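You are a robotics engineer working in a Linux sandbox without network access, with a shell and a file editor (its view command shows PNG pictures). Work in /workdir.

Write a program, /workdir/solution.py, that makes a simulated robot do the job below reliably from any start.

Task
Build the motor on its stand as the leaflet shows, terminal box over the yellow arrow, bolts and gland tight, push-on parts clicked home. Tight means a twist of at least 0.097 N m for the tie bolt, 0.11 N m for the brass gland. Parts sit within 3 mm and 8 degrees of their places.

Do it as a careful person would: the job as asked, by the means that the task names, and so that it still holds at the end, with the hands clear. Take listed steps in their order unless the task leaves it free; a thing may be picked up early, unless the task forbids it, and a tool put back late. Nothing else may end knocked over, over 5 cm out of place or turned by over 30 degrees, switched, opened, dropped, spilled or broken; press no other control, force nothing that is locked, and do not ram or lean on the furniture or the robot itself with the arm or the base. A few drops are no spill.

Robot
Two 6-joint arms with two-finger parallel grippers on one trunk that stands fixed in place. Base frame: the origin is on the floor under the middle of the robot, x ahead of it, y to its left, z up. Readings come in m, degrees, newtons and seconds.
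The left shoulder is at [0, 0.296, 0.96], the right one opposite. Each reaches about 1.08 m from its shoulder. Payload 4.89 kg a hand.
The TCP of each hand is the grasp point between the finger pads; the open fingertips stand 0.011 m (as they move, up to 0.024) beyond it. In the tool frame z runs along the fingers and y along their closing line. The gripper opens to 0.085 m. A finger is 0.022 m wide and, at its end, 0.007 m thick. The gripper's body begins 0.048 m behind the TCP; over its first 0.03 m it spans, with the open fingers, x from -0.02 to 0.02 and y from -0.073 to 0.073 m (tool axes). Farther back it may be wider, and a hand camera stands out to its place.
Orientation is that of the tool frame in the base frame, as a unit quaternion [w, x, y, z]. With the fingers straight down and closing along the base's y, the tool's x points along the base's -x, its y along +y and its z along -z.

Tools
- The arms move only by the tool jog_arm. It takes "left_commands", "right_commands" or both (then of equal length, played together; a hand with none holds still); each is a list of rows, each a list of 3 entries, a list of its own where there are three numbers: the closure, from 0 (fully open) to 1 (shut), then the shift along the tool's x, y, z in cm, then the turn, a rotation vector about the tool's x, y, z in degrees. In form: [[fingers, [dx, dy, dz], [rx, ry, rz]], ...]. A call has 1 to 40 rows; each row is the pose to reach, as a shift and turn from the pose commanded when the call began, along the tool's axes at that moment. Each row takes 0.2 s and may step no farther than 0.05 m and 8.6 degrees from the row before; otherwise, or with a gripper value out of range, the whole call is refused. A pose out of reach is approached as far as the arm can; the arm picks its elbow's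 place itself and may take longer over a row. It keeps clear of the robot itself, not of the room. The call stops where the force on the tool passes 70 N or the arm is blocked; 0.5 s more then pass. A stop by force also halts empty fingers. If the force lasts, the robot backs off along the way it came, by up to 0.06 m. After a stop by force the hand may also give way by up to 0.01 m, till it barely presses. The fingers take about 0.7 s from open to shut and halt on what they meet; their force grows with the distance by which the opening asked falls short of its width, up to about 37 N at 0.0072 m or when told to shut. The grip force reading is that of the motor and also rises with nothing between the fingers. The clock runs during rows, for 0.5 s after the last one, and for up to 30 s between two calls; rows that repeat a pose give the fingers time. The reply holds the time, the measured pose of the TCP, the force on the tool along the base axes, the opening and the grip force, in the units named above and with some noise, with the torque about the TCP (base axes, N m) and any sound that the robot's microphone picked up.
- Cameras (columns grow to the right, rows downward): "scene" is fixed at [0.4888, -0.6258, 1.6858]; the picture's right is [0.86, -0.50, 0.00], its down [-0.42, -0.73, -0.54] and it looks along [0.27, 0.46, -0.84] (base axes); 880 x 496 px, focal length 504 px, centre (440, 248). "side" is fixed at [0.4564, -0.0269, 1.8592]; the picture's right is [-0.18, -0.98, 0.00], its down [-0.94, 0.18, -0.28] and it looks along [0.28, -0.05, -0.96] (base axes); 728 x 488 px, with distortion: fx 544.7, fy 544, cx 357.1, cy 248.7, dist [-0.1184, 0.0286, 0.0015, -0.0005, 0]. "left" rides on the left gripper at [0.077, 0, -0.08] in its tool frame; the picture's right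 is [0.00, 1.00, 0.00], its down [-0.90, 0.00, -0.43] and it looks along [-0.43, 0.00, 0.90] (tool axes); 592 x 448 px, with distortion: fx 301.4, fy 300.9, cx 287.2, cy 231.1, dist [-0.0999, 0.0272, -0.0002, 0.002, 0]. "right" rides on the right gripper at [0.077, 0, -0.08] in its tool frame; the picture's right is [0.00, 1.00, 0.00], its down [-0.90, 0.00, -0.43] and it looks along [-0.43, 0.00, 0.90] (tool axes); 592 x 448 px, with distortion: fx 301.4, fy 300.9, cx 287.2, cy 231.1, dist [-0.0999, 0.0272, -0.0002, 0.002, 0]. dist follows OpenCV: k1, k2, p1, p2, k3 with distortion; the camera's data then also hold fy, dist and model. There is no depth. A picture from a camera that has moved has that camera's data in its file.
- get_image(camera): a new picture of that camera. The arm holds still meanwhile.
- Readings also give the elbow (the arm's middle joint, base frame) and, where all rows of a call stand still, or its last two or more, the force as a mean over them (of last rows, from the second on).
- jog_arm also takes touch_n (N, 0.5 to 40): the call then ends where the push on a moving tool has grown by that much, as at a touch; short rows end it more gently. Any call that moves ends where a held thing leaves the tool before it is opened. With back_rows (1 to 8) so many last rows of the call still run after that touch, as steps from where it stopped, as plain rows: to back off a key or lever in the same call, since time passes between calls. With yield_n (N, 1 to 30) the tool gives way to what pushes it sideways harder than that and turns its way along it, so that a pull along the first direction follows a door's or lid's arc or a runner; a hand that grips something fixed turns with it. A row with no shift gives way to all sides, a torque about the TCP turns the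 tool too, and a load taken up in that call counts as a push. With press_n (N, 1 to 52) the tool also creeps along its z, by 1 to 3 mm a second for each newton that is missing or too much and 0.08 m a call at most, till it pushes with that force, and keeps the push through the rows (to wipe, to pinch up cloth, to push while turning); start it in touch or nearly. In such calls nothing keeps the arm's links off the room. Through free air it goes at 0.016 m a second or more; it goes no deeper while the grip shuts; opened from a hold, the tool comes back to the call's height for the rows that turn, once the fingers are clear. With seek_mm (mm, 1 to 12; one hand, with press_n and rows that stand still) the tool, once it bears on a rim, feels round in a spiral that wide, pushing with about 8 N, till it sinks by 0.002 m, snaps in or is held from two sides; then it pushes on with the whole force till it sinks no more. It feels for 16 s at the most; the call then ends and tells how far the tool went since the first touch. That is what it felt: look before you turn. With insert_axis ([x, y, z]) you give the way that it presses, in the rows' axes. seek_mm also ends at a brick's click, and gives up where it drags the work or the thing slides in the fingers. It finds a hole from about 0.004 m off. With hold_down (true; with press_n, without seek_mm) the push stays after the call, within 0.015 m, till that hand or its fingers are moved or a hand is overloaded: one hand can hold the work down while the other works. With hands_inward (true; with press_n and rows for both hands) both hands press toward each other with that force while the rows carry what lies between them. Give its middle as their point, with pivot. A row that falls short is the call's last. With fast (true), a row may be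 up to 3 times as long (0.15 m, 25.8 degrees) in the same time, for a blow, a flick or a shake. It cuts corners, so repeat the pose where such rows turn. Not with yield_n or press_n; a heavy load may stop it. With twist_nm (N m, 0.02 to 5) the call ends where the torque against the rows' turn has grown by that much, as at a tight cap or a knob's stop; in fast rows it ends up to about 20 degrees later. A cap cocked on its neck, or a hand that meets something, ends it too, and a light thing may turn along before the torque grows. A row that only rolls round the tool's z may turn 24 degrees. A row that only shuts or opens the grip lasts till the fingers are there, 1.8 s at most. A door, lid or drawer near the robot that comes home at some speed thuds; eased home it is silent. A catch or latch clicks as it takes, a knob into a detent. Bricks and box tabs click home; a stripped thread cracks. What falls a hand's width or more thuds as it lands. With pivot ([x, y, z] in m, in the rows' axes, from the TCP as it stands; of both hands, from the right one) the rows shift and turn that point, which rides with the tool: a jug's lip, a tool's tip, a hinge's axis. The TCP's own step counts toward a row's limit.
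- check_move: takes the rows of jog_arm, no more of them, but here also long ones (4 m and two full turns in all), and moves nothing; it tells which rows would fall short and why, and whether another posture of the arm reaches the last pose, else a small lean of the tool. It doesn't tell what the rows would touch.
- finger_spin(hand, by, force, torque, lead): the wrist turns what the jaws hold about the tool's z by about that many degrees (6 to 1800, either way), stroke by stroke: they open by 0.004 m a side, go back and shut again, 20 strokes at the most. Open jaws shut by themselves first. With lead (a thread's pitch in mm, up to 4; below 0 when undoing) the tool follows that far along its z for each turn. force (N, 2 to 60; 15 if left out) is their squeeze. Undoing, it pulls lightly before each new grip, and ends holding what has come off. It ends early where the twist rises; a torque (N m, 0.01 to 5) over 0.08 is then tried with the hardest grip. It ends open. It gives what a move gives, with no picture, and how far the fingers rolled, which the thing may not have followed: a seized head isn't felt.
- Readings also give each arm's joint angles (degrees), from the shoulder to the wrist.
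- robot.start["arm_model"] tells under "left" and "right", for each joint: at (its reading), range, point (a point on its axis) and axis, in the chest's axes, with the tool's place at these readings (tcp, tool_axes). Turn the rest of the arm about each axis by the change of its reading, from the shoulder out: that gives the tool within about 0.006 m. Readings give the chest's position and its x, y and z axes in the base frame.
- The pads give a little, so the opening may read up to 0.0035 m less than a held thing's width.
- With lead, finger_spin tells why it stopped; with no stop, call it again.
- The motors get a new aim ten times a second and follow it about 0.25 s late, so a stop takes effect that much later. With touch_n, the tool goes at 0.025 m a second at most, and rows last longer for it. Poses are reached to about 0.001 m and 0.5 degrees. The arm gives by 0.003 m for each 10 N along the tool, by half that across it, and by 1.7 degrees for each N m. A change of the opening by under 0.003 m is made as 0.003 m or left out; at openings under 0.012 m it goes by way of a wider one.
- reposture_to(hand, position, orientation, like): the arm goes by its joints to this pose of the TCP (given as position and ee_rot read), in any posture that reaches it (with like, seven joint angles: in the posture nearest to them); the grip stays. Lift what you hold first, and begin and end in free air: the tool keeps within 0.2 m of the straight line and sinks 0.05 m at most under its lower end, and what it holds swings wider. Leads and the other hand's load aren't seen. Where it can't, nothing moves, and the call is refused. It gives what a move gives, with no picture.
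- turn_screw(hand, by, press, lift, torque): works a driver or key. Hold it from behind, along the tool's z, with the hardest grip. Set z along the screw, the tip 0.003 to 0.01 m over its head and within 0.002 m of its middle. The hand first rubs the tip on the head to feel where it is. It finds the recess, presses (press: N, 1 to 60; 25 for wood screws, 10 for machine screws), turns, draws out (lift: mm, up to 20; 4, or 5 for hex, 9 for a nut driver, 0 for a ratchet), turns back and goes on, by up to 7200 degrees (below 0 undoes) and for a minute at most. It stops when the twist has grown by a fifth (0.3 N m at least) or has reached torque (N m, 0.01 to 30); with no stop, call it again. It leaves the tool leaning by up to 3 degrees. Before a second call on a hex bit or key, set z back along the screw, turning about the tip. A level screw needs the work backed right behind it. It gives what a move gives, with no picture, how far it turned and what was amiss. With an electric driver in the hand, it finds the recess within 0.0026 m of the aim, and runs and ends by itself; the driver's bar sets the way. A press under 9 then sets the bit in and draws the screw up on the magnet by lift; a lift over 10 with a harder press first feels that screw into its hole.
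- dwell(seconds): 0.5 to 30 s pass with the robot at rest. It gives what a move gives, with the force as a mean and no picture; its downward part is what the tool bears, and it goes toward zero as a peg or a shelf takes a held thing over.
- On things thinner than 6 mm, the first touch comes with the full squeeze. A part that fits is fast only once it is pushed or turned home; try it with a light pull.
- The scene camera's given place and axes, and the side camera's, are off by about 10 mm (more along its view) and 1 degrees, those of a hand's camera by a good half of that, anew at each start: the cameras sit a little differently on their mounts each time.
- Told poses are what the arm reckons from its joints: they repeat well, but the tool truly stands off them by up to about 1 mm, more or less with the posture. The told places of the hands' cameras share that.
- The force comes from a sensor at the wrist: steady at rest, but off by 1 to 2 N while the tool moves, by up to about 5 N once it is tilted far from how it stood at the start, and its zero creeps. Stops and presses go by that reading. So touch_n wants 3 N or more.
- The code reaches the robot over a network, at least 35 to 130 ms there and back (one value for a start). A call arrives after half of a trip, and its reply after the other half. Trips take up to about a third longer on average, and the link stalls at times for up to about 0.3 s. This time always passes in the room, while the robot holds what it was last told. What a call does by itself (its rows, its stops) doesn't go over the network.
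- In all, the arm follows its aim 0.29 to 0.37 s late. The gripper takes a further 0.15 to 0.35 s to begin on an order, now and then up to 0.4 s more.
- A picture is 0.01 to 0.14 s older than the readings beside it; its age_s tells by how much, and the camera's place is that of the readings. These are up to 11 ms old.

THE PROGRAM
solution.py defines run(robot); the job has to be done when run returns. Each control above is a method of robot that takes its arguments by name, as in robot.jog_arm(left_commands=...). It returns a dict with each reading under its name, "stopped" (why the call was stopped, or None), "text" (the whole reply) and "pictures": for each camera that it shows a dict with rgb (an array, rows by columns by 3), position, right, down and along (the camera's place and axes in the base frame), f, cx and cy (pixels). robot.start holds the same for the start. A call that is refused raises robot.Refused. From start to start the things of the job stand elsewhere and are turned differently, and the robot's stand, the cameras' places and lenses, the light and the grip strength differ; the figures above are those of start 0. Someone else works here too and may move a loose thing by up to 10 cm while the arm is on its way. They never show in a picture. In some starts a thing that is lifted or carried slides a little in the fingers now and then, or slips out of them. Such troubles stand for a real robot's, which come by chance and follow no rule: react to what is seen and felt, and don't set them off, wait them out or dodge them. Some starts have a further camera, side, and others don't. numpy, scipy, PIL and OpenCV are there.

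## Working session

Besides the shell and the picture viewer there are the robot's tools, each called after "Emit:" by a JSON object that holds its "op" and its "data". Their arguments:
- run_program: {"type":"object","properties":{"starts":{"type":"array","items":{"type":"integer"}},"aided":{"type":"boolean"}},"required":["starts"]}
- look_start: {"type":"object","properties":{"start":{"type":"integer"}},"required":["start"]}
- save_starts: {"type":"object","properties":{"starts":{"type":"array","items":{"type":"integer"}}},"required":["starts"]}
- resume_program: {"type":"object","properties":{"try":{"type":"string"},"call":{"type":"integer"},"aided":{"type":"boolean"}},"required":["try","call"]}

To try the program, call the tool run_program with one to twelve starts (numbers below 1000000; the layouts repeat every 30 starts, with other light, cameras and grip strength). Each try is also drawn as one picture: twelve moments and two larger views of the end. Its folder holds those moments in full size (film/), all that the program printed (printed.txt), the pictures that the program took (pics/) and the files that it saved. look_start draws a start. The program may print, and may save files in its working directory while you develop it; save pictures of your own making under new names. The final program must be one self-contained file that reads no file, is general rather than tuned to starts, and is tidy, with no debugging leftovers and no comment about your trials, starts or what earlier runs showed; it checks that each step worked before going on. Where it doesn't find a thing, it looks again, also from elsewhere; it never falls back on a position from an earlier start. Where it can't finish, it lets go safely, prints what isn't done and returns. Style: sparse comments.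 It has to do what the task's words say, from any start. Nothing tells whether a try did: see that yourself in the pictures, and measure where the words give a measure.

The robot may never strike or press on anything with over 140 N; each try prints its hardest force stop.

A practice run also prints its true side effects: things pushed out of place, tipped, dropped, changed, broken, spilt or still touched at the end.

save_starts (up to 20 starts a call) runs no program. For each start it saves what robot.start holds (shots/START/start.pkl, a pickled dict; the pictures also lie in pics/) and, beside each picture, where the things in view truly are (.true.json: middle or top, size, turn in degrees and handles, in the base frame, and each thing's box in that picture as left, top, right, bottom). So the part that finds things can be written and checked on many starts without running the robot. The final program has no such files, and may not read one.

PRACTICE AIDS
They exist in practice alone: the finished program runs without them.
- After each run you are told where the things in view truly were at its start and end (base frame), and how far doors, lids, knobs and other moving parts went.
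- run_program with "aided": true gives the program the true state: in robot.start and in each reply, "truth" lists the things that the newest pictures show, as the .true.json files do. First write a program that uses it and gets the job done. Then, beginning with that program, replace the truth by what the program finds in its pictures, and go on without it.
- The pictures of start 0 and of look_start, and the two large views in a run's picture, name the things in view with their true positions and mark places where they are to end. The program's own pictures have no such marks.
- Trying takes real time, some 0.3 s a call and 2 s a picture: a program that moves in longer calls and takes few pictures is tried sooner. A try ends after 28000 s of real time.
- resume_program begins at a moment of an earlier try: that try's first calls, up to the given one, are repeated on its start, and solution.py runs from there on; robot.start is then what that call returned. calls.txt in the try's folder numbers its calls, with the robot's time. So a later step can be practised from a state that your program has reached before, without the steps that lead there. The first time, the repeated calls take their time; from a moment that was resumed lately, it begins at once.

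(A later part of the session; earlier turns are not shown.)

```bash
cd /workdir && sed -n 420,860p solution.py
```

```text
class View:
    """One picture of a hand's camera, placed by the tool's pose and the hand's present calibration."""

    def __init__(self, picture, hand):
        self.rgb, self.hand, self.opening = picture['rgb'], hand, hand.opening
        self.focal = np.array([picture['f'], picture.get('fy', picture['f'])])
        self.centre = np.array([picture['cx'], picture['cy']])
        self.dist = np.array(picture.get('dist', np.zeros(5)), float)
        axes = Rotation.from_matrix(np.c_[picture['right'], picture['down'], picture['along']]).as_matrix()
        self.tool, self.odd = frame(hand.pose[:3, 3], axes @ MOUNT[:3, :3].T), None
        self.fingers = hand_solids(round(hand.opening / MM))[0]
        self.held = [(hand.load.shape, self.tool @ hand.grip)] if hand.load else []
        smooth = cv2.GaussianBlur(np.sqrt(self.rgb.astype(np.float32) + 6) * 20, (0, 0), 0.6)
        gx, gy = (cv2.Scharr(smooth, -1, *d, scale=1 / 32) for d in ((1, 0), (0, 1)))
        self.tensor = np.dstack([(gx * gx).mean(2), (gx * gy).mean(2), (gy * gy).mean(2)])

    @property
    def pose(self):
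        return self.tool @ self.hand.mount

    def project(self, points):
        local = carry(inverse(self.pose), points)
        depth = np.maximum(local[..., 2], 1e-3)
        x, y = np.clip(local[..., 0] / depth, -3, 3), np.clip(local[..., 1] / depth, -3, 3)
        k1, k2, p1, p2, _ = self.dist
        r2 = x * x + y * y
        scale = 1 + r2 * (k1 + k2 * r2)
        bent = x * scale + 2 * p1 * x * y + p2 * (r2 + 2 * x * x), y * scale + p1 * (r2 + 2 * y * y) + 2 * p2 * x * y
        return np.stack(bent, -1) * self.focal + self.centre

    def directions(self, pixels):
        """Rays in the camera's own axes, with z = 1."""
        seen = ((np.asarray(pixels, float) - self.centre) / self.focal).reshape(-1, 1, 2)
        flat = cv2.undistortPoints(seen, np.eye(3), self.dist).reshape(-1, 2)
        return np.c_[flat, np.ones(len(flat))]

    def on_level(self, pixels, z):
        rays, eye = self.directions(pixels) @ self.pose[:3, :3].T, self.pose[:3, 3]
        return eye + rays * ((z - eye[2]) / np.minimum(rays[:, 2], -1e-3))[:, None]

    def inside(self, pixels, margin=3):
        size = np.array(self.rgb.shape[1::-1])
        return ((pixels > margin) & (pixels < size - 1 - margin)).all(-1)

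    def sees(self, points, others=()):
        """Which points are in the picture, hidden neither by the fingers nor by others: (shape, pose) each."""
        eye = self.pose[:3, 3]
        seen = self.inside(self.project(points))
        back = inverse(self.tool @ SIDEWAYS)
        for solid in self.fingers:
            seen &= ~solid.hides(carry(back, eye), carry(back, points))
        for shape, pose in [*others, *self.held]:
            way, offset = points - eye, carry(pose, shape.middle) - eye
            share = np.clip(way @ offset / (way * way).sum(1), 0, 1)
            near = seen & (norm(way * share[:, None] - offset) < shape.reach)
            if near.any():
                back = inverse(pose)
                seen[near] = ~shape.hides(carry(back, eye), carry(back, points[near]))
        return seen

    def sample(self, image, pixels, mode=cv2.INTER_LINEAR):
        flat = pixels.astype(np.float32).reshape(-1, 2)
        padded = np.pad(flat, ((0, -len(flat) % 1024 + 1024), (0, 0))).reshape(-1, 1024, 2)
        values = cv2.remap(image, padded, None, mode)
        return values.reshape(-1, *image.shape[2:])[:len(flat)].reshape(*pixels.shape[:-1], *image.shape[2:])

    def edge_strength(self, pixels, normals, offsets):
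        """Contrast across a line, less the contrast along it, at those offsets from each pixel along its normal."""
        normals = normals[:, None]
        xx, xy, yy = np.moveaxis(self.sample(self.tensor, pixels[:, None] + offsets[:, None] * normals), -1, 0)
        across = xx * normals[..., 0] ** 2 + 2 * xy * normals[..., 0] * normals[..., 1] + yy * normals[..., 1] ** 2
        along = xx + yy - across
        return np.maximum(np.sqrt(np.maximum(across, 0)) - 0.7 * np.sqrt(np.maximum(along, 0)), 0)


def edge_marks(shape, pose, view, others=()):
    """Visible edge points: place, pixel, normal in the picture, pixels per metre along that normal, weight."""
    eye = carry(inverse(pose), view.pose[:3, 3])
    marks = np.vstack(shape.edges(eye))
    marks = marks[~shape.hides(eye, marks[:, :3])]
    marks = marks[view.sees(carry(pose, marks[:, :3]), others)]
    points = carry(pose, marks[:, :3])
    pixels = view.project(points)
    slopes = np.stack([view.project(points + 1e-4 * axis) - pixels for axis in (X, Y, Z)], -1) / 1e-4
    along = np.einsum('nij,nj->ni', slopes, marks[:, 3:] @ pose[:3, :3].T)
    normals = unit(along[:, ::-1] * (1, -1))
    return points, pixels, normals, np.einsum('nij,ni->nj', slopes, normals), np.minimum(norm(along) * MM, 2)


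def fit(shape, pose, views, spread, others=(), search=True, axes=np.eye(3)):
    """Lays a shape's edges on the pictures. spread: how far the pose may be off along the axes (mm) and about them
    (degrees). Returns the pose, the share of edges met and their whole length in pixels."""
    spread = np.maximum(np.array(spread, float) * np.repeat([MM, np.pi / 180], 3), 1e-7)
    random, moved, met = np.random.default_rng(0), np.zeros(6), 0.0
    for scale in ((1, 0.4, 0.15) if search else ()) + (0, 0, 0):
        pivot = carry(pose, shape.middle)
        marks = [edge_marks(shape, pose, view, others) for view in views]
        points, _, _, slopes, weights = (np.concatenate(column) for column in zip(*marks))
        if weights.sum() < 8:
            return pose, 0.0, 0.0
        rows = np.c_[slopes @ axes, np.cross(points - pivot, slopes) @ axes]
        span = int(np.clip(np.percentile(norm(rows * spread), 90) * scale * 1.5 + 3, 3, 45))
        offsets = np.arange(-span, span + 0.1, 0.5)
        strength = np.vstack([view.edge_strength(pixels, normals, offsets)
                              for view, (_, pixels, normals, _, _) in zip(views, marks)])
        if scale:
            step = best_step(rows, strength, weights, spread * scale, random)
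        else:
            step, met = settle_step(rows, strength, weights, offsets, spread, moved)
        pose, moved = nudged(pose, np.r_[axes @ step[:3], axes @ step[3:]], pivot), moved + step
    return pose, met, weights.sum()


def best_step(rows, strength, weights, spread, random):
    keep = slice(None, None, len(rows) // 400 + 1)
    rows, strength, weights = rows[keep], strength[keep], weights[keep]
    merit, size = strength / (strength + 6), strength.shape[1]
    blurs = {}

    def scores(steps, blur):
        if blur not in blurs:
            blurs[blur] = cv2.GaussianBlur(merit, (8 * blur + 1, 1), blur).ravel()
        index = np.clip((2 * steps @ rows.T + size / 2).astype(int), 0, size - 1)
        return blurs[blur][index + size * np.arange(len(rows))] @ weights

    steps = np.vstack([np.zeros(6), random.uniform(-1, 1, (900, 6)) * spread])
    for width, blur in ((0.15, 1 + size // 30), (0.07, 1 + size // 60), (0.03, 1)):
        best = steps[np.argsort(-scores(steps, blur))[:12]]
        steps = np.vstack([best, np.repeat(best, 35, 0) + random.normal(size=(420, 6)) * width * spread])
    return steps[np.argmax(scores(steps, 1))]


def edge_peaks(strength, offsets):
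    """Offset and height of the best edge near each mark."""
    inner = strength[:, 1:-1]
    peaks = (inner >= strength[:, :-2]) & (inner > strength[:, 2:])
    index = np.argmax(peaks * np.sqrt(inner) * np.exp(-offsets[1:-1] ** 2 / 6), 1)
    every = np.arange(len(index))
    a, b, c = (strength[every, index + k] for k in range(3))
    found = peaks[every, index]
    return (offsets[index + 1] + 0.25 * (a - c) / np.minimum(a - 2 * b + c, -1e-6)) * found, b * found


def settle_step(rows, strength, weights, offsets, spread, moved):
    errors, height = edge_peaks(strength, offsets)
    step = np.zeros(6)
    for _ in range(4):
        trust = weights * height / (height + 6) / (1 + ((errors - rows @ step) / 0.7) ** 2) * 0.2
        weighted = rows.T * trust
        step = np.linalg.solve(weighted @ rows + np.diag(spread ** -2), weighted @ errors - moved / spread ** 2)
    return step, np.average((np.abs(errors - rows @ step) < 1.2) & (height > 2.5), weights=weights)



# ---------------------------------------------------------------- where a hand's camera truly sits

def matched_rays(views):
    """Pairs of rays to the same spot: both views' numbers and both rays."""
    sift, features, pairs = cv2.SIFT_create(contrastThreshold=0.012, enable_precise_upscale=True), [], []
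    for view in views:
        keys, words = sift.detectAndCompute(cv2.cvtColor(view.rgb, cv2.COLOR_RGB2GRAY), None)
        pixels = np.array([key.pt for key in keys])
        features.append((pixels, view.directions(pixels), np.sqrt(words / words.sum(1, keepdims=True))))
    for (i, a), (j, b) in itertools.combinations(enumerate(features), 2):
        for best, second in cv2.BFMatcher().knnMatch(a[2], b[2], k=2):
            if best.distance < 0.8 * second.distance and norm(a[0][best.queryIdx] - b[0][best.trainIdx]) > 4:
                pairs.append((i, j, a[1][best.queryIdx], b[1][best.trainIdx]))
    return [np.array(column) for column in zip(*pairs)]


def finger_edges(opening):
    """Points and tangents on the clear edges of both fingertips, in the tool's frame."""
    y, z = opening / MM / 2, tip_depth(opening) / MM
    ends = [((11, 1.43, -36), (11, 1.43, -6)), ((11, 6.6, -36), (11, 6.6, -6)), ((11, 2, -37.5), (11, 7, -37.5)),
            ((-11, 0.1, -34), (-11, 0.1, -5)), ((-7, 0.1, 0), (7, 0.1, 0)), ((10, 1, -2.15), (10, 7, -2.15))]
    edges = np.vstack([segment(np.add(a, (0, y, z)), np.add(b, (0, y, z))) for a, b in ends])
    return np.vstack([edges, edges * (1, -1, 1, 1, -1, 1)])


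def calibrate(hand, views):
    """Sets hand.mount so that matched rays meet and the fingers lie where the pictures show them."""
    i, j, a, b = matched_rays(views)
    tools, edges = np.array([view.tool for view in views]), finger_edges(views[0].opening)
    spread = np.repeat([6 * MM, 0.012], 3)

    def place(step):
        hand.mount = MOUNT @ nudged(np.eye(4), step, np.zeros(3))

    def ray_gaps(step, keep):
        place(step)
        one, two = (tools @ hand.mount)[i[keep]], (tools @ hand.mount)[j[keep]]
        base = one[:, :3, 3] - two[:, :3, 3]
        ray, other = np.einsum('nij,nj->ni', one[:, :3, :3], a[keep]), np.einsum('nij,nj->ni', two[:, :3, :3], b[keep])
        slopes = [np.einsum('nij,ni->nj', camera[:, :3, :2], np.cross(base, r))
                  for camera, r in ((one, other), (two, ray))]
        return views[0].focal[0] * (ray * np.cross(base, other)).sum(1) / norm(np.hstack(slopes))

    def fingers(step, along=0.0):
        place(step)
        return views[0].project(carry(views[0].tool, edges[:, :3] + along * edges[:, 3:]))

    def finger_strength(step, span):
        offsets, pixels = np.arange(-span, span + 0.1, 0.5), fingers(step)
        normals = unit((fingers(step, 1e-4) - pixels)[:, ::-1] * (1, -1))
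        return pixels, normals, offsets, np.median([view.edge_strength(pixels, normals, offsets) for view in views], 0)

    def solve(gaps, step, scale):
        return least_squares(lambda s: np.r_[gaps(s), 0.3 * s / spread], step,
                             loss='cauchy', f_scale=scale, x_scale=MM).x

    step = np.zeros(6)
    for gate, scale in ((15, 3), (5, 1), (2, 0.4)):
        keep = np.abs(ray_gaps(step, slice(None))) < gate
        step = solve(lambda s: ray_gaps(s, keep), step, scale)
    for reach, span in ((12, 60), (4, 20), (1, 6)):
        pixels, normals, _, strength = finger_strength(step, span)
        rows = np.array([((fingers(step + 1e-4 * axis) - pixels) * normals).sum(1) / 1e-4 for axis in np.eye(6)]).T
        step += best_step(rows, strength, np.ones(len(rows)), np.repeat([reach * MM, 0], 3), np.random.default_rng(0))
    for _ in range(2):
        pixels, normals, offsets, strength = finger_strength(step, 3)
        errors, height = edge_peaks(strength, offsets)
        trust = 2 * height / (height + 6)
        step = solve(lambda s: np.r_[ray_gaps(s, keep), trust * (((fingers(s) - pixels) * normals).sum(1) - errors)],
                     step, 0.4)
    place(step)


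# ---------------------------------------------------------------- one arm

OPENINGS = (0, 0.0087, 0.0173, 0.0304, 0.0344, 0.0424, 0.0644, 0.0851)
CLOSURES = (1, 0.9, 0.8, 0.65, 0.6, 0.5, 0.25, 0)
WIDE = OPENINGS[-1]
DOWN = np.diag([-1.0, 1, -1])
STEP, SWING = 0.04, 7.0
ROLL_LIMIT = 172.5
HEADROOM = 14 * MM
STROKE, FIRM_TWIST = 60, 0.24


def eased(count):
    """Shares of the way for each row of a move that starts and ends gently."""
    speeds = np.r_[0.3, 0.7, np.ones(max(count - 2, 0)), 0.7, 0.3]
    return np.cumsum(speeds) / speeds.sum()


def route(poses, step=STEP):
    """Rows along a line of poses."""
    lengths = np.cumsum([0] + [max(d / step, a / SWING, 1e-6) for d, a in map(apart, poses[:-1], poses[1:])])
    places = np.interp(eased(int(np.ceil(lengths[-1]))) * lengths[-1], lengths, np.arange(len(poses)))
    return [between(poses[i], poses[i + 1], place - i) for place in places for i in [min(int(place), len(poses) - 2)]]


def leg(a, b, step=STEP, least=0.0):
    return route([a, b], step) if apart(a, b)[0] >= least else []


class Hand:
    def __init__(self, robot, name):
        self.robot, self.name, self.reading = robot, name, robot.start
        self.side = 1 if name == 'left' else -1
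        self.closure, self.mount, self.colours = 0.0, MOUNT, None
        self.load, self.grip, self.width, self.clicked = None, None, 0.0, False
        model = robot.start['arm_model'][name]
        points, across = np.array(model['point']), unit(model['axis'][1])
        tcp, along = np.array(model['tcp']), unit(model['tool_axes'][2])
        self.length = (tcp - points[5]) @ along
        wrist = tcp - self.length * along
        self.upper, self.fore, self.link = (norm(np.cross(a - b, across)) for a, b in (
            (points[3], points[1]), (points[4], points[3]), (wrist, points[4])))
        self.offset = (wrist - points[0]) @ across
        self.shoulder = points[0] @ np.array(robot.start['chest axes']) + robot.start['chest position']

    def read(self, key):
        return np.array(self.reading[f'{self.name}_{key}'], float)

    @property
    def pose(self):
        return frame(self.read('position'), Rotation.from_quat(np.roll(self.read('ee_rot'), -1)).as_matrix())

    @property
    def opening(self):
        return min(max(float(self.read('opening')), 0.0), WIDE)

    def posture(self, poses):
        """For tool poses: the reach to spare, the wrist's roll, and points on the wrist's and forearm's axes."""
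        along, wrist = poses[..., :3, 2], poses[..., :3, 3] - self.length * poses[..., :3, 2]
        way = wrist - self.shoulder
        bearing = np.arctan2(way[..., 1], way[..., 0]) - np.arcsin(np.clip(self.offset / norm(way[..., :2]), -1, 1))
        across = np.stack([-np.sin(bearing), np.cos(bearing), 0 * bearing], -1)
        out = unit(np.cross(along, across))
        joint = wrist - self.link * out
        end = joint - self.offset * across
        span = norm(end - self.shoulder)
        roll = np.degrees(np.arctan2((poses[..., :3, 1] * out).sum(-1), -(poses[..., :3, 0] * out).sum(-1)))
        back = unit(self.shoulder - end)
        cosine = (self.fore ** 2 + span ** 2 - self.upper ** 2) / (2 * self.fore * span)
        bend = np.arccos(np.clip(cosine, -1, 1))[..., None]
        forearm = np.cos(bend) * back + np.sin(bend) * np.cross(across, back)
        limbs = np.stack([wrist, joint, (joint + end) / 2, end, end + 0.1 * forearm, end + 0.2 * forearm], -2)
        return self.upper + self.fore - span, roll, limbs

    def strain(self, tools, relief, rise):
        """For each tool pose, the cost of the arm's posture there and that much higher up."""
        raised = tools.copy()
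        raised[:, 2, 3] += rise
        slack, roll, limbs = self.posture(tools)
        slack = np.minimum(slack, self.posture(raised)[0])
        fine = (slack > 6 * MM) & (np.abs(roll) < ROLL_LIMIT) & (relief.depth(limbs, True) < -0.065)
        return np.where(fine, 3 * np.exp(-np.abs(slack) / (15 * MM)) + (roll / 150) ** 2 + (roll / 160) ** 36, np.inf)

    @property
    def foot(self):
        return (self.pose @ self.grip)[2, 3]

    def command(self, control, **arguments):
        try:
            self.reading = getattr(self.robot, control)(**arguments)
        except self.robot.Refused as refusal:
            raise Trouble(f'the {self.name} arm refused: {refusal}') from refusal
        self.listen(self.reading)
        if self.load and ('left the tool' in (self.reading['stopped'] or '') or self.opening < self.width / 2):
            thing = self.give_up_load()
            thing.lost = True
            raise Trouble(f'the {thing.name} slipped out of the fingers')

    def listen(self, reply):
        self.clicked |= any(word in reply['text'].partition('heard:')[2] for word in ('snap', 'click'))

    def give_up_load(self):
        thing, self.load = self.load, None
        thing.pose = self.pose @ self.grip
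        return thing

    def jog(self, poses, opening=None, origin=None, **options):
        """Runs through the poses, a row each, from the tool's pose or from origin. Returns why it stopped, if so."""
        if opening is not None:
            self.closure = float(np.interp(opening, OPENINGS, CLOSURES))
        poses = list(poses)
        while poses:
            back, rows = inverse(self.pose if origin is None else origin), []
            while poses and len(rows) < 40:
                step = back @ poses[0]
                spin = np.degrees(rotvec(step[:3, :3]))
                if rows and norm(spin) > 120:
                    break
                rows.append([self.closure, (100 * step[:3, 3]).tolist(), spin.tolist()])
                poses.pop(0)
            self.command('jog_arm', **{f'{self.name}_commands': rows}, **options)
            if self.reading['stopped']:
                return self.reading['stopped']
        return None

    def press(self, force, rows=6, by=0 * Z, **options):
        """Pushes straight down with that force while the tool stands for so many rows, or shifts by so much."""
        start = self.pose
        poses = leg(start, shifted(start, by), 3 * MM) if by.any() else [start] * rows
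        self.jog(poses, press_n=force, insert_axis=(-start[2, :3]).tolist(), **options)

    def spin(self, turns, pitch):
        """Runs a screw in between upright fingers till it draws tight."""
        for _ in range(int(turns / 2) + 1):
            self.command('finger_spin', hand=self.name, by=720, torque=0.1, lead=pitch)
            if self.reading['stopped']:
                break

    def wrench(self, tool, centre, flats):
        """One stroke round an upright hexagon with the hardest grip, and back with open fingers.
        Returns whether it stuck fast: the twist is high, or the corners force the fingers apart."""
        self.jog([self.pose] * 3)
        idle, idle_twist = self.read('force'), self.read('wrist_torque')[2]
        stroke, least, stuck = [tool], np.inf, False
        self.set_fingers(0)
        if abs(self.opening - flats) > 4 * MM:
            self.set_fingers(flats + 9 * MM)
            raise Trouble('the fingers did not close on the hexagon')
        while len(stroke) <= STROKE / 10 and not stuck:
            give = np.clip(self.read('force') - idle, -6, 6) * (0.1, 0.1, 0) * MM
            least, centre = min(least, self.opening), centre + give
            steps = [swung(shifted(stroke[-1], give), Z, -a, centre) for a in (5, 10, 10, 10)]
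            self.jog(steps, origin=stroke[-1])
            stroke.append(steps[-1])
            forced_apart = least < flats + 0.9 * MM and self.opening > least + 0.7 * MM
            stuck = forced_apart or self.read('wrist_torque')[2] - idle_twist > FIRM_TWIST
        self.set_fingers(flats + 9 * MM)
        self.jog(route(stroke[::-1]))
        return stuck

    def set_fingers(self, opening):
        self.jog([self.pose], opening)
        self.jog([self.pose] * 2)

    def rise(self, by):
        goal = self.within_reach(shifted(self.pose, by * Z))
        self.jog(leg(self.pose, goal, 12 * MM) + [goal])

    def feel(self, goal, force, step=1.2 * MM):
        """Creeps to the goal. Returns whether it touched something first."""
        return bool(self.jog(leg(self.pose, goal, step) + [goal], touch_n=force))

    def look(self):
        reply = self.robot.get_image(camera=self.name)
        self.listen(reply)
        return View(reply['pictures'][self.name], self)

    def within_reach(self, pose):
        """The pose, drawn toward the shoulder as far as need be."""
        for _ in range(4):
            lack = max(5 * MM - self.posture(pose)[0], 0)
            pose = shifted(pose, 1.1 * lack * unit((self.shoulder - pose[:3, 3]) * (1, 1, 0)))
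        return pose

    def arc(self, a, b):
        """Poses from a to b that turn about the vertical the way the wrist can."""
        shortest = wrapped(heading(b[:3, 1]) - heading(a[:3, 1]))
        for swing in (shortest, shortest - np.copysign(360, shortest)):
            level, shares = frame(b[:3, 3], turn(Z, -swing) @ b[:3, :3]), np.linspace(0, 1, 61)
            poses = np.array([between(a, level, share) for share in shares])
            for pose, share in zip(poses, shares):
                pose[:3, :3] = turn(Z, share * swing) @ pose[:3, :3]
            if np.abs(np.diff(self.posture(poses)[1])).max() < 90:
                break
        return poses

    def travel(self, goal, relief, opening=None, land=True):
        """Goes up, across and down to the goal, clear of the relief with all that the hand holds.
        Without land, it stays as high over the goal as it must to keep clear."""
        widths = (self.opening, opening or self.opening)
        points = np.vstack([part[::3] for width in widths for part in hand_points(round(width / MM))])
        if self.load:
            points = np.vstack([points, carry(self.grip, self.load.shape.points)])
        start = self.pose
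        way = self.arc(start, goal)
        for _ in range(2):
            need = np.array([pose[2, 3] + max(relief.depth(carry(pose, points)) + HEADROOM, 0) for pose in way])
            way[:, 2, 3] = np.minimum(np.maximum.accumulate(need), np.maximum.accumulate(need[::-1])[::-1])
            way[:, 2, 3] = (way[:, 2, 3] - 4 * MM * np.abs(np.subtract.outer(*[np.arange(len(way))] * 2))).max(1)
            way = np.array([self.within_reach(pose) for pose in way])
        goal = goal if land else way[-1]
        up, down = leg(start, way[0], least=2 * MM), leg(way[-1], goal, least=2 * MM)
        if self.jog(up) or self.jog(route(way) + down + [goal], opening):
```

Emit:
{"op": "run_program", "data": {"starts": [1031,1032,1033,1035,1037,1038,1039,1041,1043,1044]}}

```text
start 1031: the program ran to its end; ended at 2567 s after 823 calls; force stops 0; side effects: none; picture: runs/035_start1031/film.png
truly, at the start (base frame, m): motor flange middle [0.681, 0.143, 0.735], turned 4.0 degrees; stator frame middle [0.84, 0.319, 0.765], turned 82.0 degrees; rear shield middle [0.712, 0.518, 0.738], turned -65.0 degrees; small rotor middle [0.918, -0.282, 0.813], turned 83.0 degrees; sealed bearing middle [0.686, -0.048, 0.752], turned -89.0 degrees; sealed bearing middle [0.687, -0.108, 0.752], turned -89.0 degrees; preload washer middle [0.688, -0.168, 0.749], turned -89.0 degrees; shaft seal middle [0.688, -0.223, 0.751], turned -89.0 degrees; motor capacitor middle [0.868, 0.016, 0.747], turned -169.0 degrees; terminal block middle [0.631, -0.042, 0.746], turned -176.0 degrees; tie bolt middle [0.872, -0.126, 0.784], turned -89.0 degrees; tie bolt middle [0.873, -0.174, 0.784], turned -89.0 degrees; tie bolt middle [0.873, -0.222, 0.784], turned -89.0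 degrees; tie bolt middle [0.874, -0.27, 0.784], turned -89.0 degrees; brass gland middle [0.749, 0.009, 0.735], turned -131.0 degrees; terminal box lid middle [0.927, -0.205, 0.741], turned -50.0 degrees
truly, at the end (base frame, m): motor flange middle [0.82, 0.1, 0.77], turned 0.0 degrees; stator frame middle [0.798, 0.119, 0.808], turned -91.0 degrees; rear shield middle [0.82, 0.1, 0.856], turned -91.0 degrees; small rotor middle [0.82, 0.1, 0.825], turned 110.0 degrees; sealed bearing middle [0.82, 0.1, 0.778], turned -76.0 degrees; sealed bearing middle [0.82, 0.1, 0.853], turned -68.0 degrees; preload washer middle [0.82, 0.1, 0.86], turned -58.0 degrees; shaft seal middle [0.82, 0.1, 0.873], turned -60.0 degrees; motor capacitor middle [0.82, 0.174, 0.804], turned -12.0 degrees; terminal block middle [0.739, 0.101, 0.811], turned -91.0 degrees; tie bolt middle [0.855, 0.065, 0.819], turned -73.0 degrees; tie bolt middle [0.785, 0.136, 0.819], turned -121.0 degrees; tie bolt middle [0.856, 0.135, 0.819], turned -131.0 degrees; tie bolt middle [0.784, 0.065, 0.819], turned -69.0 degrees; brass gland middle [0.738, 0.059, 0.828], turned -150.0 degrees; terminal box lid middle [0.739, 0.101, 0.823], turned -91.0 degrees
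The motor is built.

start 1032: the program ran to its end; ended at 2524 s after 821 calls; force stops 0; side effects: none; picture: runs/035_start1032/film.png
truly, at the start (base frame, m): motor flange middle [0.689, 0.236, 0.735], turned -33.0 degrees; stator frame middle [0.883, 0.298, 0.765], turned 77.0 degrees; rear shield middle [0.74, 0.562, 0.738], turned 30.0 degrees; small rotor middle [0.912, 0.143, 0.813], turned -140.0 degrees; sealed bearing middle [0.674, -0.049, 0.752], turned -90.0 degrees; sealed bearing middle [0.675, -0.109, 0.752], turned -90.0 degrees; preload washer middle [0.675, -0.169, 0.749], turned -90.0 degrees; shaft seal middle [0.675, -0.224, 0.751], turned -90.0 degrees; motor capacitor middle [0.936, -0.166, 0.753], turned -164.0 degrees; terminal block middle [0.681, 0.098, 0.742], turned -80.0 degrees; tie bolt middle [0.86, -0.128, 0.784], turned -90.0 degrees; tie bolt middle [0.86, -0.176, 0.784], turned -90.0 degrees; tie bolt middle [0.861, -0.224, 0.784], turned -90.0 degrees; tie bolt middle [0.861, -0.272, 0.784], turned -90.0 degrees; brass gland middle [0.625, -0.253, 0.735], turned 25.0 degrees; terminal box lid middle [0.824, -0.381, 0.736], turned 65.0 degrees
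truly, at the end (base frame, m): motor flange middle [0.82, 0.1, 0.77], turned -1.0 degrees; stator frame middle [0.798, 0.119, 0.808], turned -91.0 degrees; rear shield middle [0.82, 0.1, 0.856], turned -1.0 degrees; small rotor middle [0.82, 0.1, 0.825], turned -142.0 degrees; sealed bearing middle [0.82, 0.1, 0.778], turned -76.0 degrees; sealed bearing middle [0.82, 0.1, 0.853], turned -23.0 degrees; preload washer middle [0.82, 0.099, 0.86], turned -83.0 degrees; shaft seal middle [0.82, 0.1, 0.873], turned -62.0 degrees; motor capacitor middle [0.821, 0.174, 0.804], turned 135.0 degrees; terminal block middle [0.739, 0.101, 0.811], turned -91.0 degrees; tie bolt middle [0.855, 0.064, 0.819], turned -74.0 degrees; tie bolt middle [0.785, 0.136, 0.819], turned -63.0 degrees; tie bolt middle [0.856, 0.135, 0.819], turned -133.0 degrees; tie bolt middle [0.784, 0.065, 0.819], turned -71.0 degrees; brass gland middle [0.738, 0.059, 0.828], turned 150.0 degrees; terminal box lid middle [0.739, 0.101, 0.823], turned 89.0 degrees
The motor is built.

start 1033: the program ran to its end; ended at 436 s after 185 calls; force stops 0; side effects: none; picture: runs/035_start1033/film.png
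truly, at the start (base frame, m): motor flange middle [0.701, 0.248, 0.735], turned 109.0 degrees; stator frame middle [0.926, 0.235, 0.765], turned 120.0 degrees; rear shield middle [0.693, 0.462, 0.738], turned 76.0 degrees; small rotor middle [0.702, -0.278, 0.757], turned -93.0 degrees; sealed bearing middle [0.658, -0.057, 0.752], turned -91.0 degrees; sealed bearing middle [0.657, -0.117, 0.752], turned -91.0 degrees; preload washer middle [0.656, -0.177, 0.749], turned -91.0 degrees; shaft seal middle [0.656, -0.232, 0.751], turned -91.0 degrees; motor capacitor middle [0.766, -0.228, 0.763], turned -66.0 degrees; terminal block middle [0.917, -0.063, 0.742], turned -155.0 degrees; tie bolt middle [0.842, -0.14, 0.784], turned -91.0 degrees; tie bolt middle [0.841, -0.188, 0.784], turned -91.0 degrees; tie bolt middle [0.841, -0.236, 0.784], turned -91.0 degrees; tie bolt middle [0.84, -0.284, 0.784], turned -91.0 degrees; brass gland middle [0.723, -0.124, 0.745], turned 30.0 degrees; terminal box lid middle [1.08, -0.241, 0.736], turned -64.0 degrees
truly, at the end (base frame, m): motor flange middle [0.82, 0.1, 0.77], turned 90.0 degrees; stator frame middle [0.926, 0.235, 0.765], turned 120.0 degrees; rear shield middle [0.693, 0.462, 0.738], turned 76.0 degrees; small rotor middle [0.704, -0.253, 0.757], turned -93.0 degrees; sealed bearing middle [0.82, 0.1, 0.782], turned -76.0 degrees; sealed bearing middle [0.657, -0.117, 0.752], turned -91.0 degrees; preload washer middle [0.656, -0.177, 0.749], turned -91.0 degrees; shaft seal middle [0.656, -0.232, 0.751], turned -91.0 degrees; motor capacitor middle [0.766, -0.228, 0.763], turned -66.0 degrees; terminal block middle [0.917, -0.063, 0.742], turned -155.0 degrees; tie bolt middle [0.842, -0.14, 0.784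], turned -91.0 degrees; tie bolt middle [0.841, -0.188, 0.784], turned -91.0 degrees; tie bolt middle [0.841, -0.236, 0.784], turned -91.0 degrees; tie bolt middle [0.84, -0.284, 0.784], turned -91.0 degrees; brass gland middle [0.723, -0.124, 0.745], turned 30.0 degrees; terminal box lid middle [1.08, -0.241, 0.736], turned -64.0 degrees
Trouble: the bearing is not in its place.
Trouble: there is no way to move the bearing.
Trouble: there is no way to move the bearing.
Trouble: there is no way to move the bearing.
Trouble: there is no way to move the bearing.
Trouble: there is no way to move the bearing.
Trouble: there is no way to move the bearing.
Trouble: there is no way to move the bearing.
Stopped, as there is no way to move the bearing. Not done: bearing, stator, rotor, second bearing, washer, shield, first bolt, second bolt, third bolt, fourth bolt, capacitor, block, gland, lid, seal, fan, collar, cowl.

start 1035: the program ran to its end; ended at 3216 s after 1360 calls; force stops 0; side effects: none; picture: runs/035_start1035/film.png
truly, at the start (base frame, m): motor flange middle [0.731, 0.142, 0.735], turned 163.0 degrees; stator frame middle [0.916, 0.289, 0.765], turned 8.0 degrees; rear shield middle [0.753, 0.292, 0.738], turned -8.0 degrees; small rotor middle [0.823, -0.236, 0.757], turned 126.0 degrees; sealed bearing middle [0.735, -0.06, 0.752], turned -90.0 degrees; sealed bearing middle [0.735, -0.12, 0.752], turned -90.0 degrees; preload washer middle [0.735, -0.18, 0.749], turned -90.0 degrees; shaft seal middle [0.735, -0.235, 0.751], turned -90.0 degrees; motor capacitor middle [0.862, 0.004, 0.753], turned 122.0 degrees; terminal block middle [0.666, -0.213, 0.742], turned 100.0 degrees; tie bolt middle [0.92, -0.14, 0.784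], turned -90.0 degrees; tie bolt middle [0.92, -0.188, 0.784], turned -90.0 degrees; tie bolt middle [0.92, -0.236, 0.784], turned -90.0 degrees; tie bolt middle [0.92, -0.284, 0.784], turned -90.0 degrees; brass gland middle [0.996, -0.256, 0.735], turned -32.0 degrees; terminal box lid middle [1.044, -0.063, 0.736], turned 4.0 degrees
truly, at the end (base frame, m): motor flange middle [0.87, 0.1, 0.77], turned 180.0 degrees; stator frame middle [0.848, 0.119, 0.808], turned -91.0 degrees; rear shield middle [0.87, 0.099, 0.856], turned -1.0 degrees; small rotor middle [0.87, 0.1, 0.825], turned 130.0 degrees; sealed bearing middle [0.87, 0.1, 0.778], turned -75.0 degrees; sealed bearing middle [0.87, 0.1, 0.853], turned -76.0 degrees; preload washer middle [0.87, 0.1, 0.86], turned -72.0 degrees; shaft seal middle [0.871, 0.1, 0.873], turned -91.0 degrees; motor capacitor middle [0.871, 0.174, 0.804], turned -28.0 degrees; terminal block middle [0.789, 0.1, 0.811], turned 89.0 degrees; tie bolt middle [0.905, 0.064, 0.819], turned -135.0 degrees; tie bolt middle [0.835, 0.135, 0.819], turned -123.0 degrees; tie bolt middle [0.906, 0.135, 0.819], turned 168.0 degrees; tie bolt middle [0.834, 0.065, 0.819], turned -131.0 degrees; brass gland middle [0.789, 0.058, 0.828], turned 149.0 degrees; terminal box lid middle [0.789, 0.1, 0.823], turned 90.0 degrees
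The motor is built.

start 1037: the program ran to its end; ended at 2314 s after 781 calls; force stops 0; side effects: none; picture: runs/035_start1037/film.png
truly, at the start (base frame, m): motor flange middle [0.73, 0.379, 0.735], turned 180.0 degrees; stator frame middle [0.921, 0.374, 0.765], turned -158.0 degrees; rear shield middle [0.722, 0.547, 0.738], turned 30.0 degrees; small rotor middle [0.657, 0.133, 0.813], turned -43.0 degrees; sealed bearing middle [0.658, 0.019, 0.752], turned -90.0 degrees; sealed bearing middle [0.658, -0.041, 0.752], turned -90.0 degrees; preload washer middle [0.658, -0.101, 0.749], turned -90.0 degrees; shaft seal middle [0.658, -0.156, 0.751], turned -90.0 degrees; motor capacitor middle [0.717, -0.312, 0.753], turned 3.0 degrees; terminal block middle [0.777, -0.18, 0.752], turned -67.0 degrees; tie bolt middle [0.843, -0.06, 0.784], turned -90.0 degrees; tie bolt middle [0.843, -0.108, 0.784], turned -90.0 degrees; tie bolt middle [0.843, -0.156, 0.784], turned -90.0 degrees; tie bolt middle [0.843, -0.204, 0.784], turned -90.0 degrees; brass gland middle [0.805, -0.112, 0.745], turned -62.0 degrees; terminal box lid middle [0.922, 0.006, 0.736], turned 168.0 degrees
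truly, at the end (base frame, m): motor flange middle [0.82, 0.15, 0.77], turned 179.0 degrees; stator frame middle [0.798, 0.169, 0.808], turned -91.0 degrees; rear shield middle [0.821, 0.15, 0.856], turned 0.0 degrees; small rotor middle [0.82, 0.15, 0.825], turned -47.0 degrees; sealed bearing middle [0.82, 0.15, 0.778], turned -75.0 degrees; sealed bearing middle [0.82, 0.15, 0.853], turned -8.0 degrees; preload washer middle [0.82, 0.15, 0.86], turned -68.0 degrees; shaft seal middle [0.821, 0.15, 0.873], turned -75.0 degrees; motor capacitor middle [0.821, 0.224, 0.804], turned -42.0 degrees; terminal block middle [0.739, 0.15, 0.811], turned -90.0 degrees; tie bolt middle [0.855, 0.114, 0.819], turned -133.0 degrees; tie bolt middle [0.785, 0.186, 0.819], turned -116.0 degrees; tie bolt middle [0.856, 0.185, 0.819], turned 175.0 degrees; tie bolt middle [0.784, 0.115, 0.819], turned -130.0 degrees; brass gland middle [0.739, 0.109, 0.828], turned 150.0 degrees; terminal box lid middle [0.739, 0.151, 0.823], turned 89.0 degrees
The motor is built.

start 1038: the program ran to its end; ended at 1929 s after 542 calls; force stops 0; side effects: none; picture: runs/035_start1038/film.png
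truly, at the start (base frame, m): motor flange middle [0.963, 0.207, 0.735], turned 140.0 degrees; stator frame middle [0.847, 0.471, 0.765], turned 90.0 degrees; rear shield middle [0.684, 0.585, 0.738], turned -127.0 degrees; small rotor middle [0.834, -0.269, 0.813], turned -165.0 degrees; sealed bearing middle [0.685, 0.04, 0.752], turned -90.0 degrees; sealed bearing middle [0.685, -0.02, 0.752], turned -90.0 degrees; preload washer middle [0.685, -0.08, 0.749], turned -90.0 degrees; shaft seal middle [0.685, -0.135, 0.751], turned -90.0 degrees; motor capacitor middle [0.65, -0.249, 0.753], turned -20.0 degrees; terminal block middle [0.647, 0.259, 0.742], turned -131.0 degrees; tie bolt middle [0.87, -0.04, 0.784], turned -90.0 degrees; tie bolt middle [0.87, -0.088, 0.784], turned -90.0 degrees; tie bolt middle [0.87, -0.136, 0.784], turned -90.0 degrees; tie bolt middle [0.87, -0.184, 0.784], turned -90.0 degrees; brass gland middle [0.647, 0.1, 0.735], turned -61.0 degrees; terminal box lid middle [0.756, -0.236, 0.743], turned 109.0 degrees
truly, at the end (base frame, m): motor flange middle [0.697, 0.403, 0.735], turned 47.0 degrees; stator frame middle [0.866, 0.403, 0.765], turned 91.0 degrees; rear shield middle [0.684, 0.585, 0.738], turned -127.0 degrees; small rotor middle [0.834, -0.269, 0.813], turned -165.0 degrees; sealed bearing middle [0.685, 0.04, 0.752], turned -90.0 degrees; sealed bearing middle [0.685, -0.02, 0.752], turned -90.0 degrees; preload washer middle [0.685, -0.08, 0.749], turned -90.0 degrees; shaft seal middle [0.685, -0.135, 0.751], turned -90.0 degrees; motor capacitor middle [0.65, -0.249, 0.753], turned -20.0 degrees; terminal block middle [0.647, 0.259, 0.742], turned -131.0 degrees; tie bolt middle [0.87, -0.04, 0.784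], turned -90.0 degrees; tie bolt middle [0.87, -0.088, 0.784], turned -90.0 degrees; tie bolt middle [0.87, -0.136, 0.784], turned -90.0 degrees; tie bolt middle [0.87, -0.184, 0.784], turned -90.0 degrees; brass gland middle [0.647, 0.1, 0.735], turned -61.0 degrees; terminal box lid middle [0.756, -0.236, 0.743], turned 109.0 degrees
Trouble: the flange slipped out of the fingers.
Trouble: the flange does not go in.
Trouble: the flange does not go in.
Trouble: the flange does not go in.
Trouble: the flange does not go in.
Trouble: the flange does not go in.
Trouble: the flange does not go in.
Trouble: the flange does not go in.
Stopped, as the flange does not go in. Not done: flange, bearing, stator, rotor, second bearing, washer, shield, first bolt, second bolt, third bolt, fourth bolt, capacitor, block, gland, lid, seal, fan, collar, cowl.

start 1039: the program ran to its end; ended at 3389 s after 1370 calls; force stops 0; side effects: none; picture: runs/035_start1039/film.png
truly, at the start (base frame, m): motor flange middle [0.725, 0.383, 0.735], turned -37.0 degrees; stator frame middle [0.944, 0.28, 0.765], turned 36.0 degrees; rear shield middle [0.756, 0.583, 0.738], turned 27.0 degrees; small rotor middle [0.69, 0.168, 0.813], turned 147.0 degrees; sealed bearing middle [0.725, 0.002, 0.752], turned -93.0 degrees; sealed bearing middle [0.722, -0.057, 0.752], turned -93.0 degrees; preload washer middle [0.719, -0.117, 0.749], turned -93.0 degrees; shaft seal middle [0.716, -0.172, 0.751], turned -93.0 degrees; motor capacitor middle [0.981, -0.294, 0.753], turned -137.0 degrees; terminal block middle [0.761, 0.163, 0.736], turned 114.0 degrees; tie bolt middle [0.906, -0.086, 0.784], turned -93.0 degrees; tie bolt middle [0.903, -0.134, 0.784],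 turned -93.0 degrees; tie bolt middle [0.901, -0.182, 0.784], turned -93.0 degrees; tie bolt middle [0.899, -0.23, 0.784], turned -93.0 degrees; brass gland middle [0.766, 0.08, 0.735], turned 111.0 degrees; terminal box lid middle [0.978, -0.127, 0.736], turned -103.0 degrees
truly, at the end (base frame, m): motor flange middle [0.87, 0.15, 0.77], turned -90.0 degrees; stator frame middle [0.848, 0.169, 0.808], turned -90.0 degrees; rear shield middle [0.87, 0.15, 0.856], turned 0.0 degrees; small rotor middle [0.87, 0.15, 0.825], turned 113.0 degrees; sealed bearing middle [0.87, 0.15, 0.778], turned -91.0 degrees; sealed bearing middle [0.87, 0.15, 0.853], turned -38.0 degrees; preload washer middle [0.87, 0.15, 0.86], turned -68.0 degrees; shaft seal middle [0.871, 0.15, 0.873], turned -74.0 degrees; motor capacitor middle [0.87, 0.224, 0.804], turned 175.0 degrees; terminal block middle [0.789, 0.15, 0.811], turned -91.0 degrees; tie bolt middle [0.905, 0.114, 0.819], turned -134.0 degrees; tie bolt middle [0.835, 0.185, 0.819], turned -175.0 degrees; tie bolt middle [0.906, 0.185, 0.819], turned 168.0 degrees; tie bolt middle [0.834, 0.115, 0.819], turned -124.0 degrees; brass gland middle [0.789, 0.108, 0.828], turned 149.0 degrees; terminal box lid middle [0.789, 0.15, 0.823], turned -91.0 degrees
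Trouble: the stator slipped out of the fingers.
Trouble: the stator sits badly in the fingers.
Trouble: the rotor sits badly in the fingers.
The motor is built.

start 1041: the program ran to its end; ended at 2480 s after 823 calls; force stops 0; side effects: none; picture: runs/035_start1041/film.png
truly, at the start (base frame, m): motor flange middle [0.704, 0.143, 0.735], turned 112.0 degrees; stator frame middle [0.901, 0.202, 0.765], turned 13.0 degrees; rear shield middle [0.677, 0.309, 0.738], turned 79.0 degrees; small rotor middle [0.78, -0.122, 0.813], turned 3.0 degrees; sealed bearing middle [0.666, -0.183, 0.752], turned -89.0 degrees; sealed bearing middle [0.667, -0.243, 0.752], turned -89.0 degrees; preload washer middle [0.668, -0.303, 0.749], turned -89.0 degrees; shaft seal middle [0.669, -0.358, 0.751], turned -89.0 degrees; motor capacitor middle [0.614, -0.034, 0.753], turned 79.0 degrees; terminal block middle [0.957, -0.163, 0.742], turned -165.0 degrees; tie bolt middle [0.853, -0.26, 0.784], turned -89.0 degrees; tie bolt middle [0.853, -0.308, 0.784], turned -89.0 degrees; tie bolt middle [0.854, -0.356, 0.784], turned -89.0 degrees; tie bolt middle [0.855, -0.404, 0.784], turned -89.0 degrees; brass gland middle [0.954, -0.239, 0.735], turned -43.0 degrees; terminal box lid middle [0.954, -0.013, 0.736], turned 36.0 degrees
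truly, at the end (base frame, m): motor flange middle [0.82, 0.0, 0.77], turned 90.0 degrees; stator frame middle [0.798, 0.019, 0.808], turned -91.0 degrees; rear shield middle [0.82, -0.001, 0.856], turned 89.0 degrees; small rotor middle [0.82, 0.0, 0.825], turned 14.0 degrees; sealed bearing middle [0.82, 0.0, 0.778], turned -91.0 degrees; sealed bearing middle [0.82, 0.0, 0.853], turned -57.0 degrees; preload washer middle [0.82, 0.0, 0.86], turned -66.0 degrees; shaft seal middle [0.82, 0.0, 0.873], turned -44.0 degrees; motor capacitor middle [0.821, 0.074, 0.804], turned 17.0 degrees; terminal block middle [0.739, 0.0, 0.811], turned -91.0 degrees; tie bolt middle [0.855, -0.036, 0.819], turned -129.0 degrees; tie bolt middle [0.785, 0.035, 0.819], turned -125.0 degrees; tie bolt middle [0.856, 0.035, 0.819], turned -106.0 degrees; tie bolt middle [0.784, -0.035, 0.819], turned -96.0 degrees; brass gland middle [0.739, -0.041, 0.828], turned 149.0 degrees; terminal box lid middle [0.739, 0.001, 0.823], turned 89.0 degrees
The motor is built.

start 1043: the program ran to its end; ended at 2652 s after 875 calls; force stops 0; side effects: none; picture: runs/035_start1043/film.png
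truly, at the start (base frame, m): motor flange middle [0.71, 0.274, 0.735], turned -36.0 degrees; stator frame middle [0.97, 0.263, 0.765], turned -173.0 degrees; rear shield middle [0.682, 0.513, 0.738], turned 43.0 degrees; small rotor middle [0.805, -0.383, 0.813], turned -103.0 degrees; sealed bearing middle [0.701, -0.053, 0.752], turned -89.0 degrees; sealed bearing middle [0.702, -0.113, 0.752], turned -89.0 degrees; preload washer middle [0.703, -0.173, 0.749], turned -89.0 degrees; shaft seal middle [0.703, -0.228, 0.751], turned -89.0 degrees; motor capacitor middle [0.853, 0.173, 0.763], turned 72.0 degrees; terminal block middle [0.996, -0.049, 0.742], turned 129.0 degrees; tie bolt middle [0.887, -0.131, 0.784], turned -89.0 degrees; tie bolt middle [0.888, -0.179, 0.784], turned -89.0 degrees; tie bolt middle [0.888, -0.227, 0.784], turned -89.0 degrees; tie bolt middle [0.889, -0.275, 0.784], turned -89.0 degrees; brass gland middle [0.919, -0.347, 0.735], turned -105.0 degrees; terminal box lid middle [0.659, 0.023, 0.736], turned 91.0 degrees
truly, at the end (base frame, m): motor flange middle [0.82, 0.1, 0.77], turned -90.0 degrees; stator frame middle [0.798, 0.119, 0.808], turned -90.0 degrees; rear shield middle [0.82, 0.099, 0.856], turned 0.0 degrees; small rotor middle [0.82, 0.1, 0.825], turned -60.0 degrees; sealed bearing middle [0.82, 0.1, 0.778], turned -77.0 degrees; sealed bearing middle [0.82, 0.1, 0.853], turned -68.0 degrees; preload washer middle [0.82, 0.1, 0.86], turned -68.0 degrees; shaft seal middle [0.82, 0.1, 0.873], turned -59.0 degrees; motor capacitor middle [0.82, 0.174, 0.804], turned -3.0 degrees; terminal block middle [0.739, 0.1, 0.811], turned 89.0 degrees; tie bolt middle [0.855, 0.064, 0.819], turned -71.0 degrees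; tie bolt middle [0.785, 0.135, 0.819], turned -175.0 degrees; tie bolt middle [0.855, 0.135, 0.819], turned -125.0 degrees; tie bolt middle [0.784, 0.064, 0.819], turned -67.0 degrees; brass gland middle [0.739, 0.058, 0.828], turned 153.0 degrees; terminal box lid middle [0.739, 0.1, 0.823], turned 90.0 degrees
Trouble: the fingers did not close on the fan.
The motor is built.

start 1044: the program ran to its end; ended at 3409 s after 1402 calls; force stops 0; side effects: none; picture: runs/035_start1044/film.png
truly, at the start (base frame, m): motor flange middle [0.752, 0.218, 0.735], turned 161.0 degrees; stator frame middle [0.935, 0.318, 0.765], turned 93.0 degrees; rear shield middle [0.762, 0.441, 0.738], turned 123.0 degrees; small rotor middle [0.831, -0.216, 0.757], turned -168.0 degrees; sealed bearing middle [0.735, -0.06, 0.752], turned -90.0 degrees; sealed bearing middle [0.735, -0.12, 0.752], turned -90.0 degrees; preload washer middle [0.735, -0.18, 0.749], turned -90.0 degrees; shaft seal middle [0.735, -0.235, 0.751], turned -90.0 degrees; motor capacitor middle [1.026, -0.075, 0.753], turned -54.0 degrees; terminal block middle [0.984, -0.069, 0.736], turned -84.0 degrees; tie bolt middle [0.92, -0.14, 0.784], turned -90.0 degrees; tie bolt middle [0.92, -0.188, 0.784], turned -90.0 degrees; tie bolt middle [0.92, -0.236, 0.784], turned -90.0 degrees; tie bolt middle [0.92, -0.284, 0.784], turned -90.0 degrees; brass gland middle [0.668, -0.05, 0.735], turned -95.0 degrees; terminal box lid middle [0.74, 0.034, 0.736], turned 36.0 degrees
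truly, at the end (base frame, m): motor flange middle [0.87, 0.1, 0.77], turned 180.0 degrees; stator frame middle [0.848, 0.119, 0.808], turned -91.0 degrees; rear shield middle [0.87, 0.1, 0.856], turned 89.0 degrees; small rotor middle [0.87, 0.1, 0.825], turned 60.0 degrees; sealed bearing middle [0.87, 0.1, 0.778], turned -76.0 degrees; sealed bearing middle [0.87, 0.1, 0.853], turned -39.0 degrees; preload washer middle [0.87, 0.099, 0.86], turned -67.0 degrees; shaft seal middle [0.871, 0.1, 0.873], turned -88.0 degrees; motor capacitor middle [0.871, 0.174, 0.804], turned -115.0 degrees; terminal block middle [0.789, 0.101, 0.811], turned -90.0 degrees; tie bolt middle [0.905, 0.064, 0.819], turned -134.0 degrees; tie bolt middle [0.835, 0.135, 0.819], turned -124.0 degrees; tie bolt middle [0.906, 0.135, 0.819], turned -65.0 degrees; tie bolt middle [0.834, 0.065, 0.819], turned -126.0 degrees; brass gland middle [0.789, 0.059, 0.828], turned 148.0 degrees; terminal box lid middle [0.789, 0.101, 0.823], turned 88.0 degrees
Trouble: the third bolt slipped out of the fingers.
The motor is built.
```

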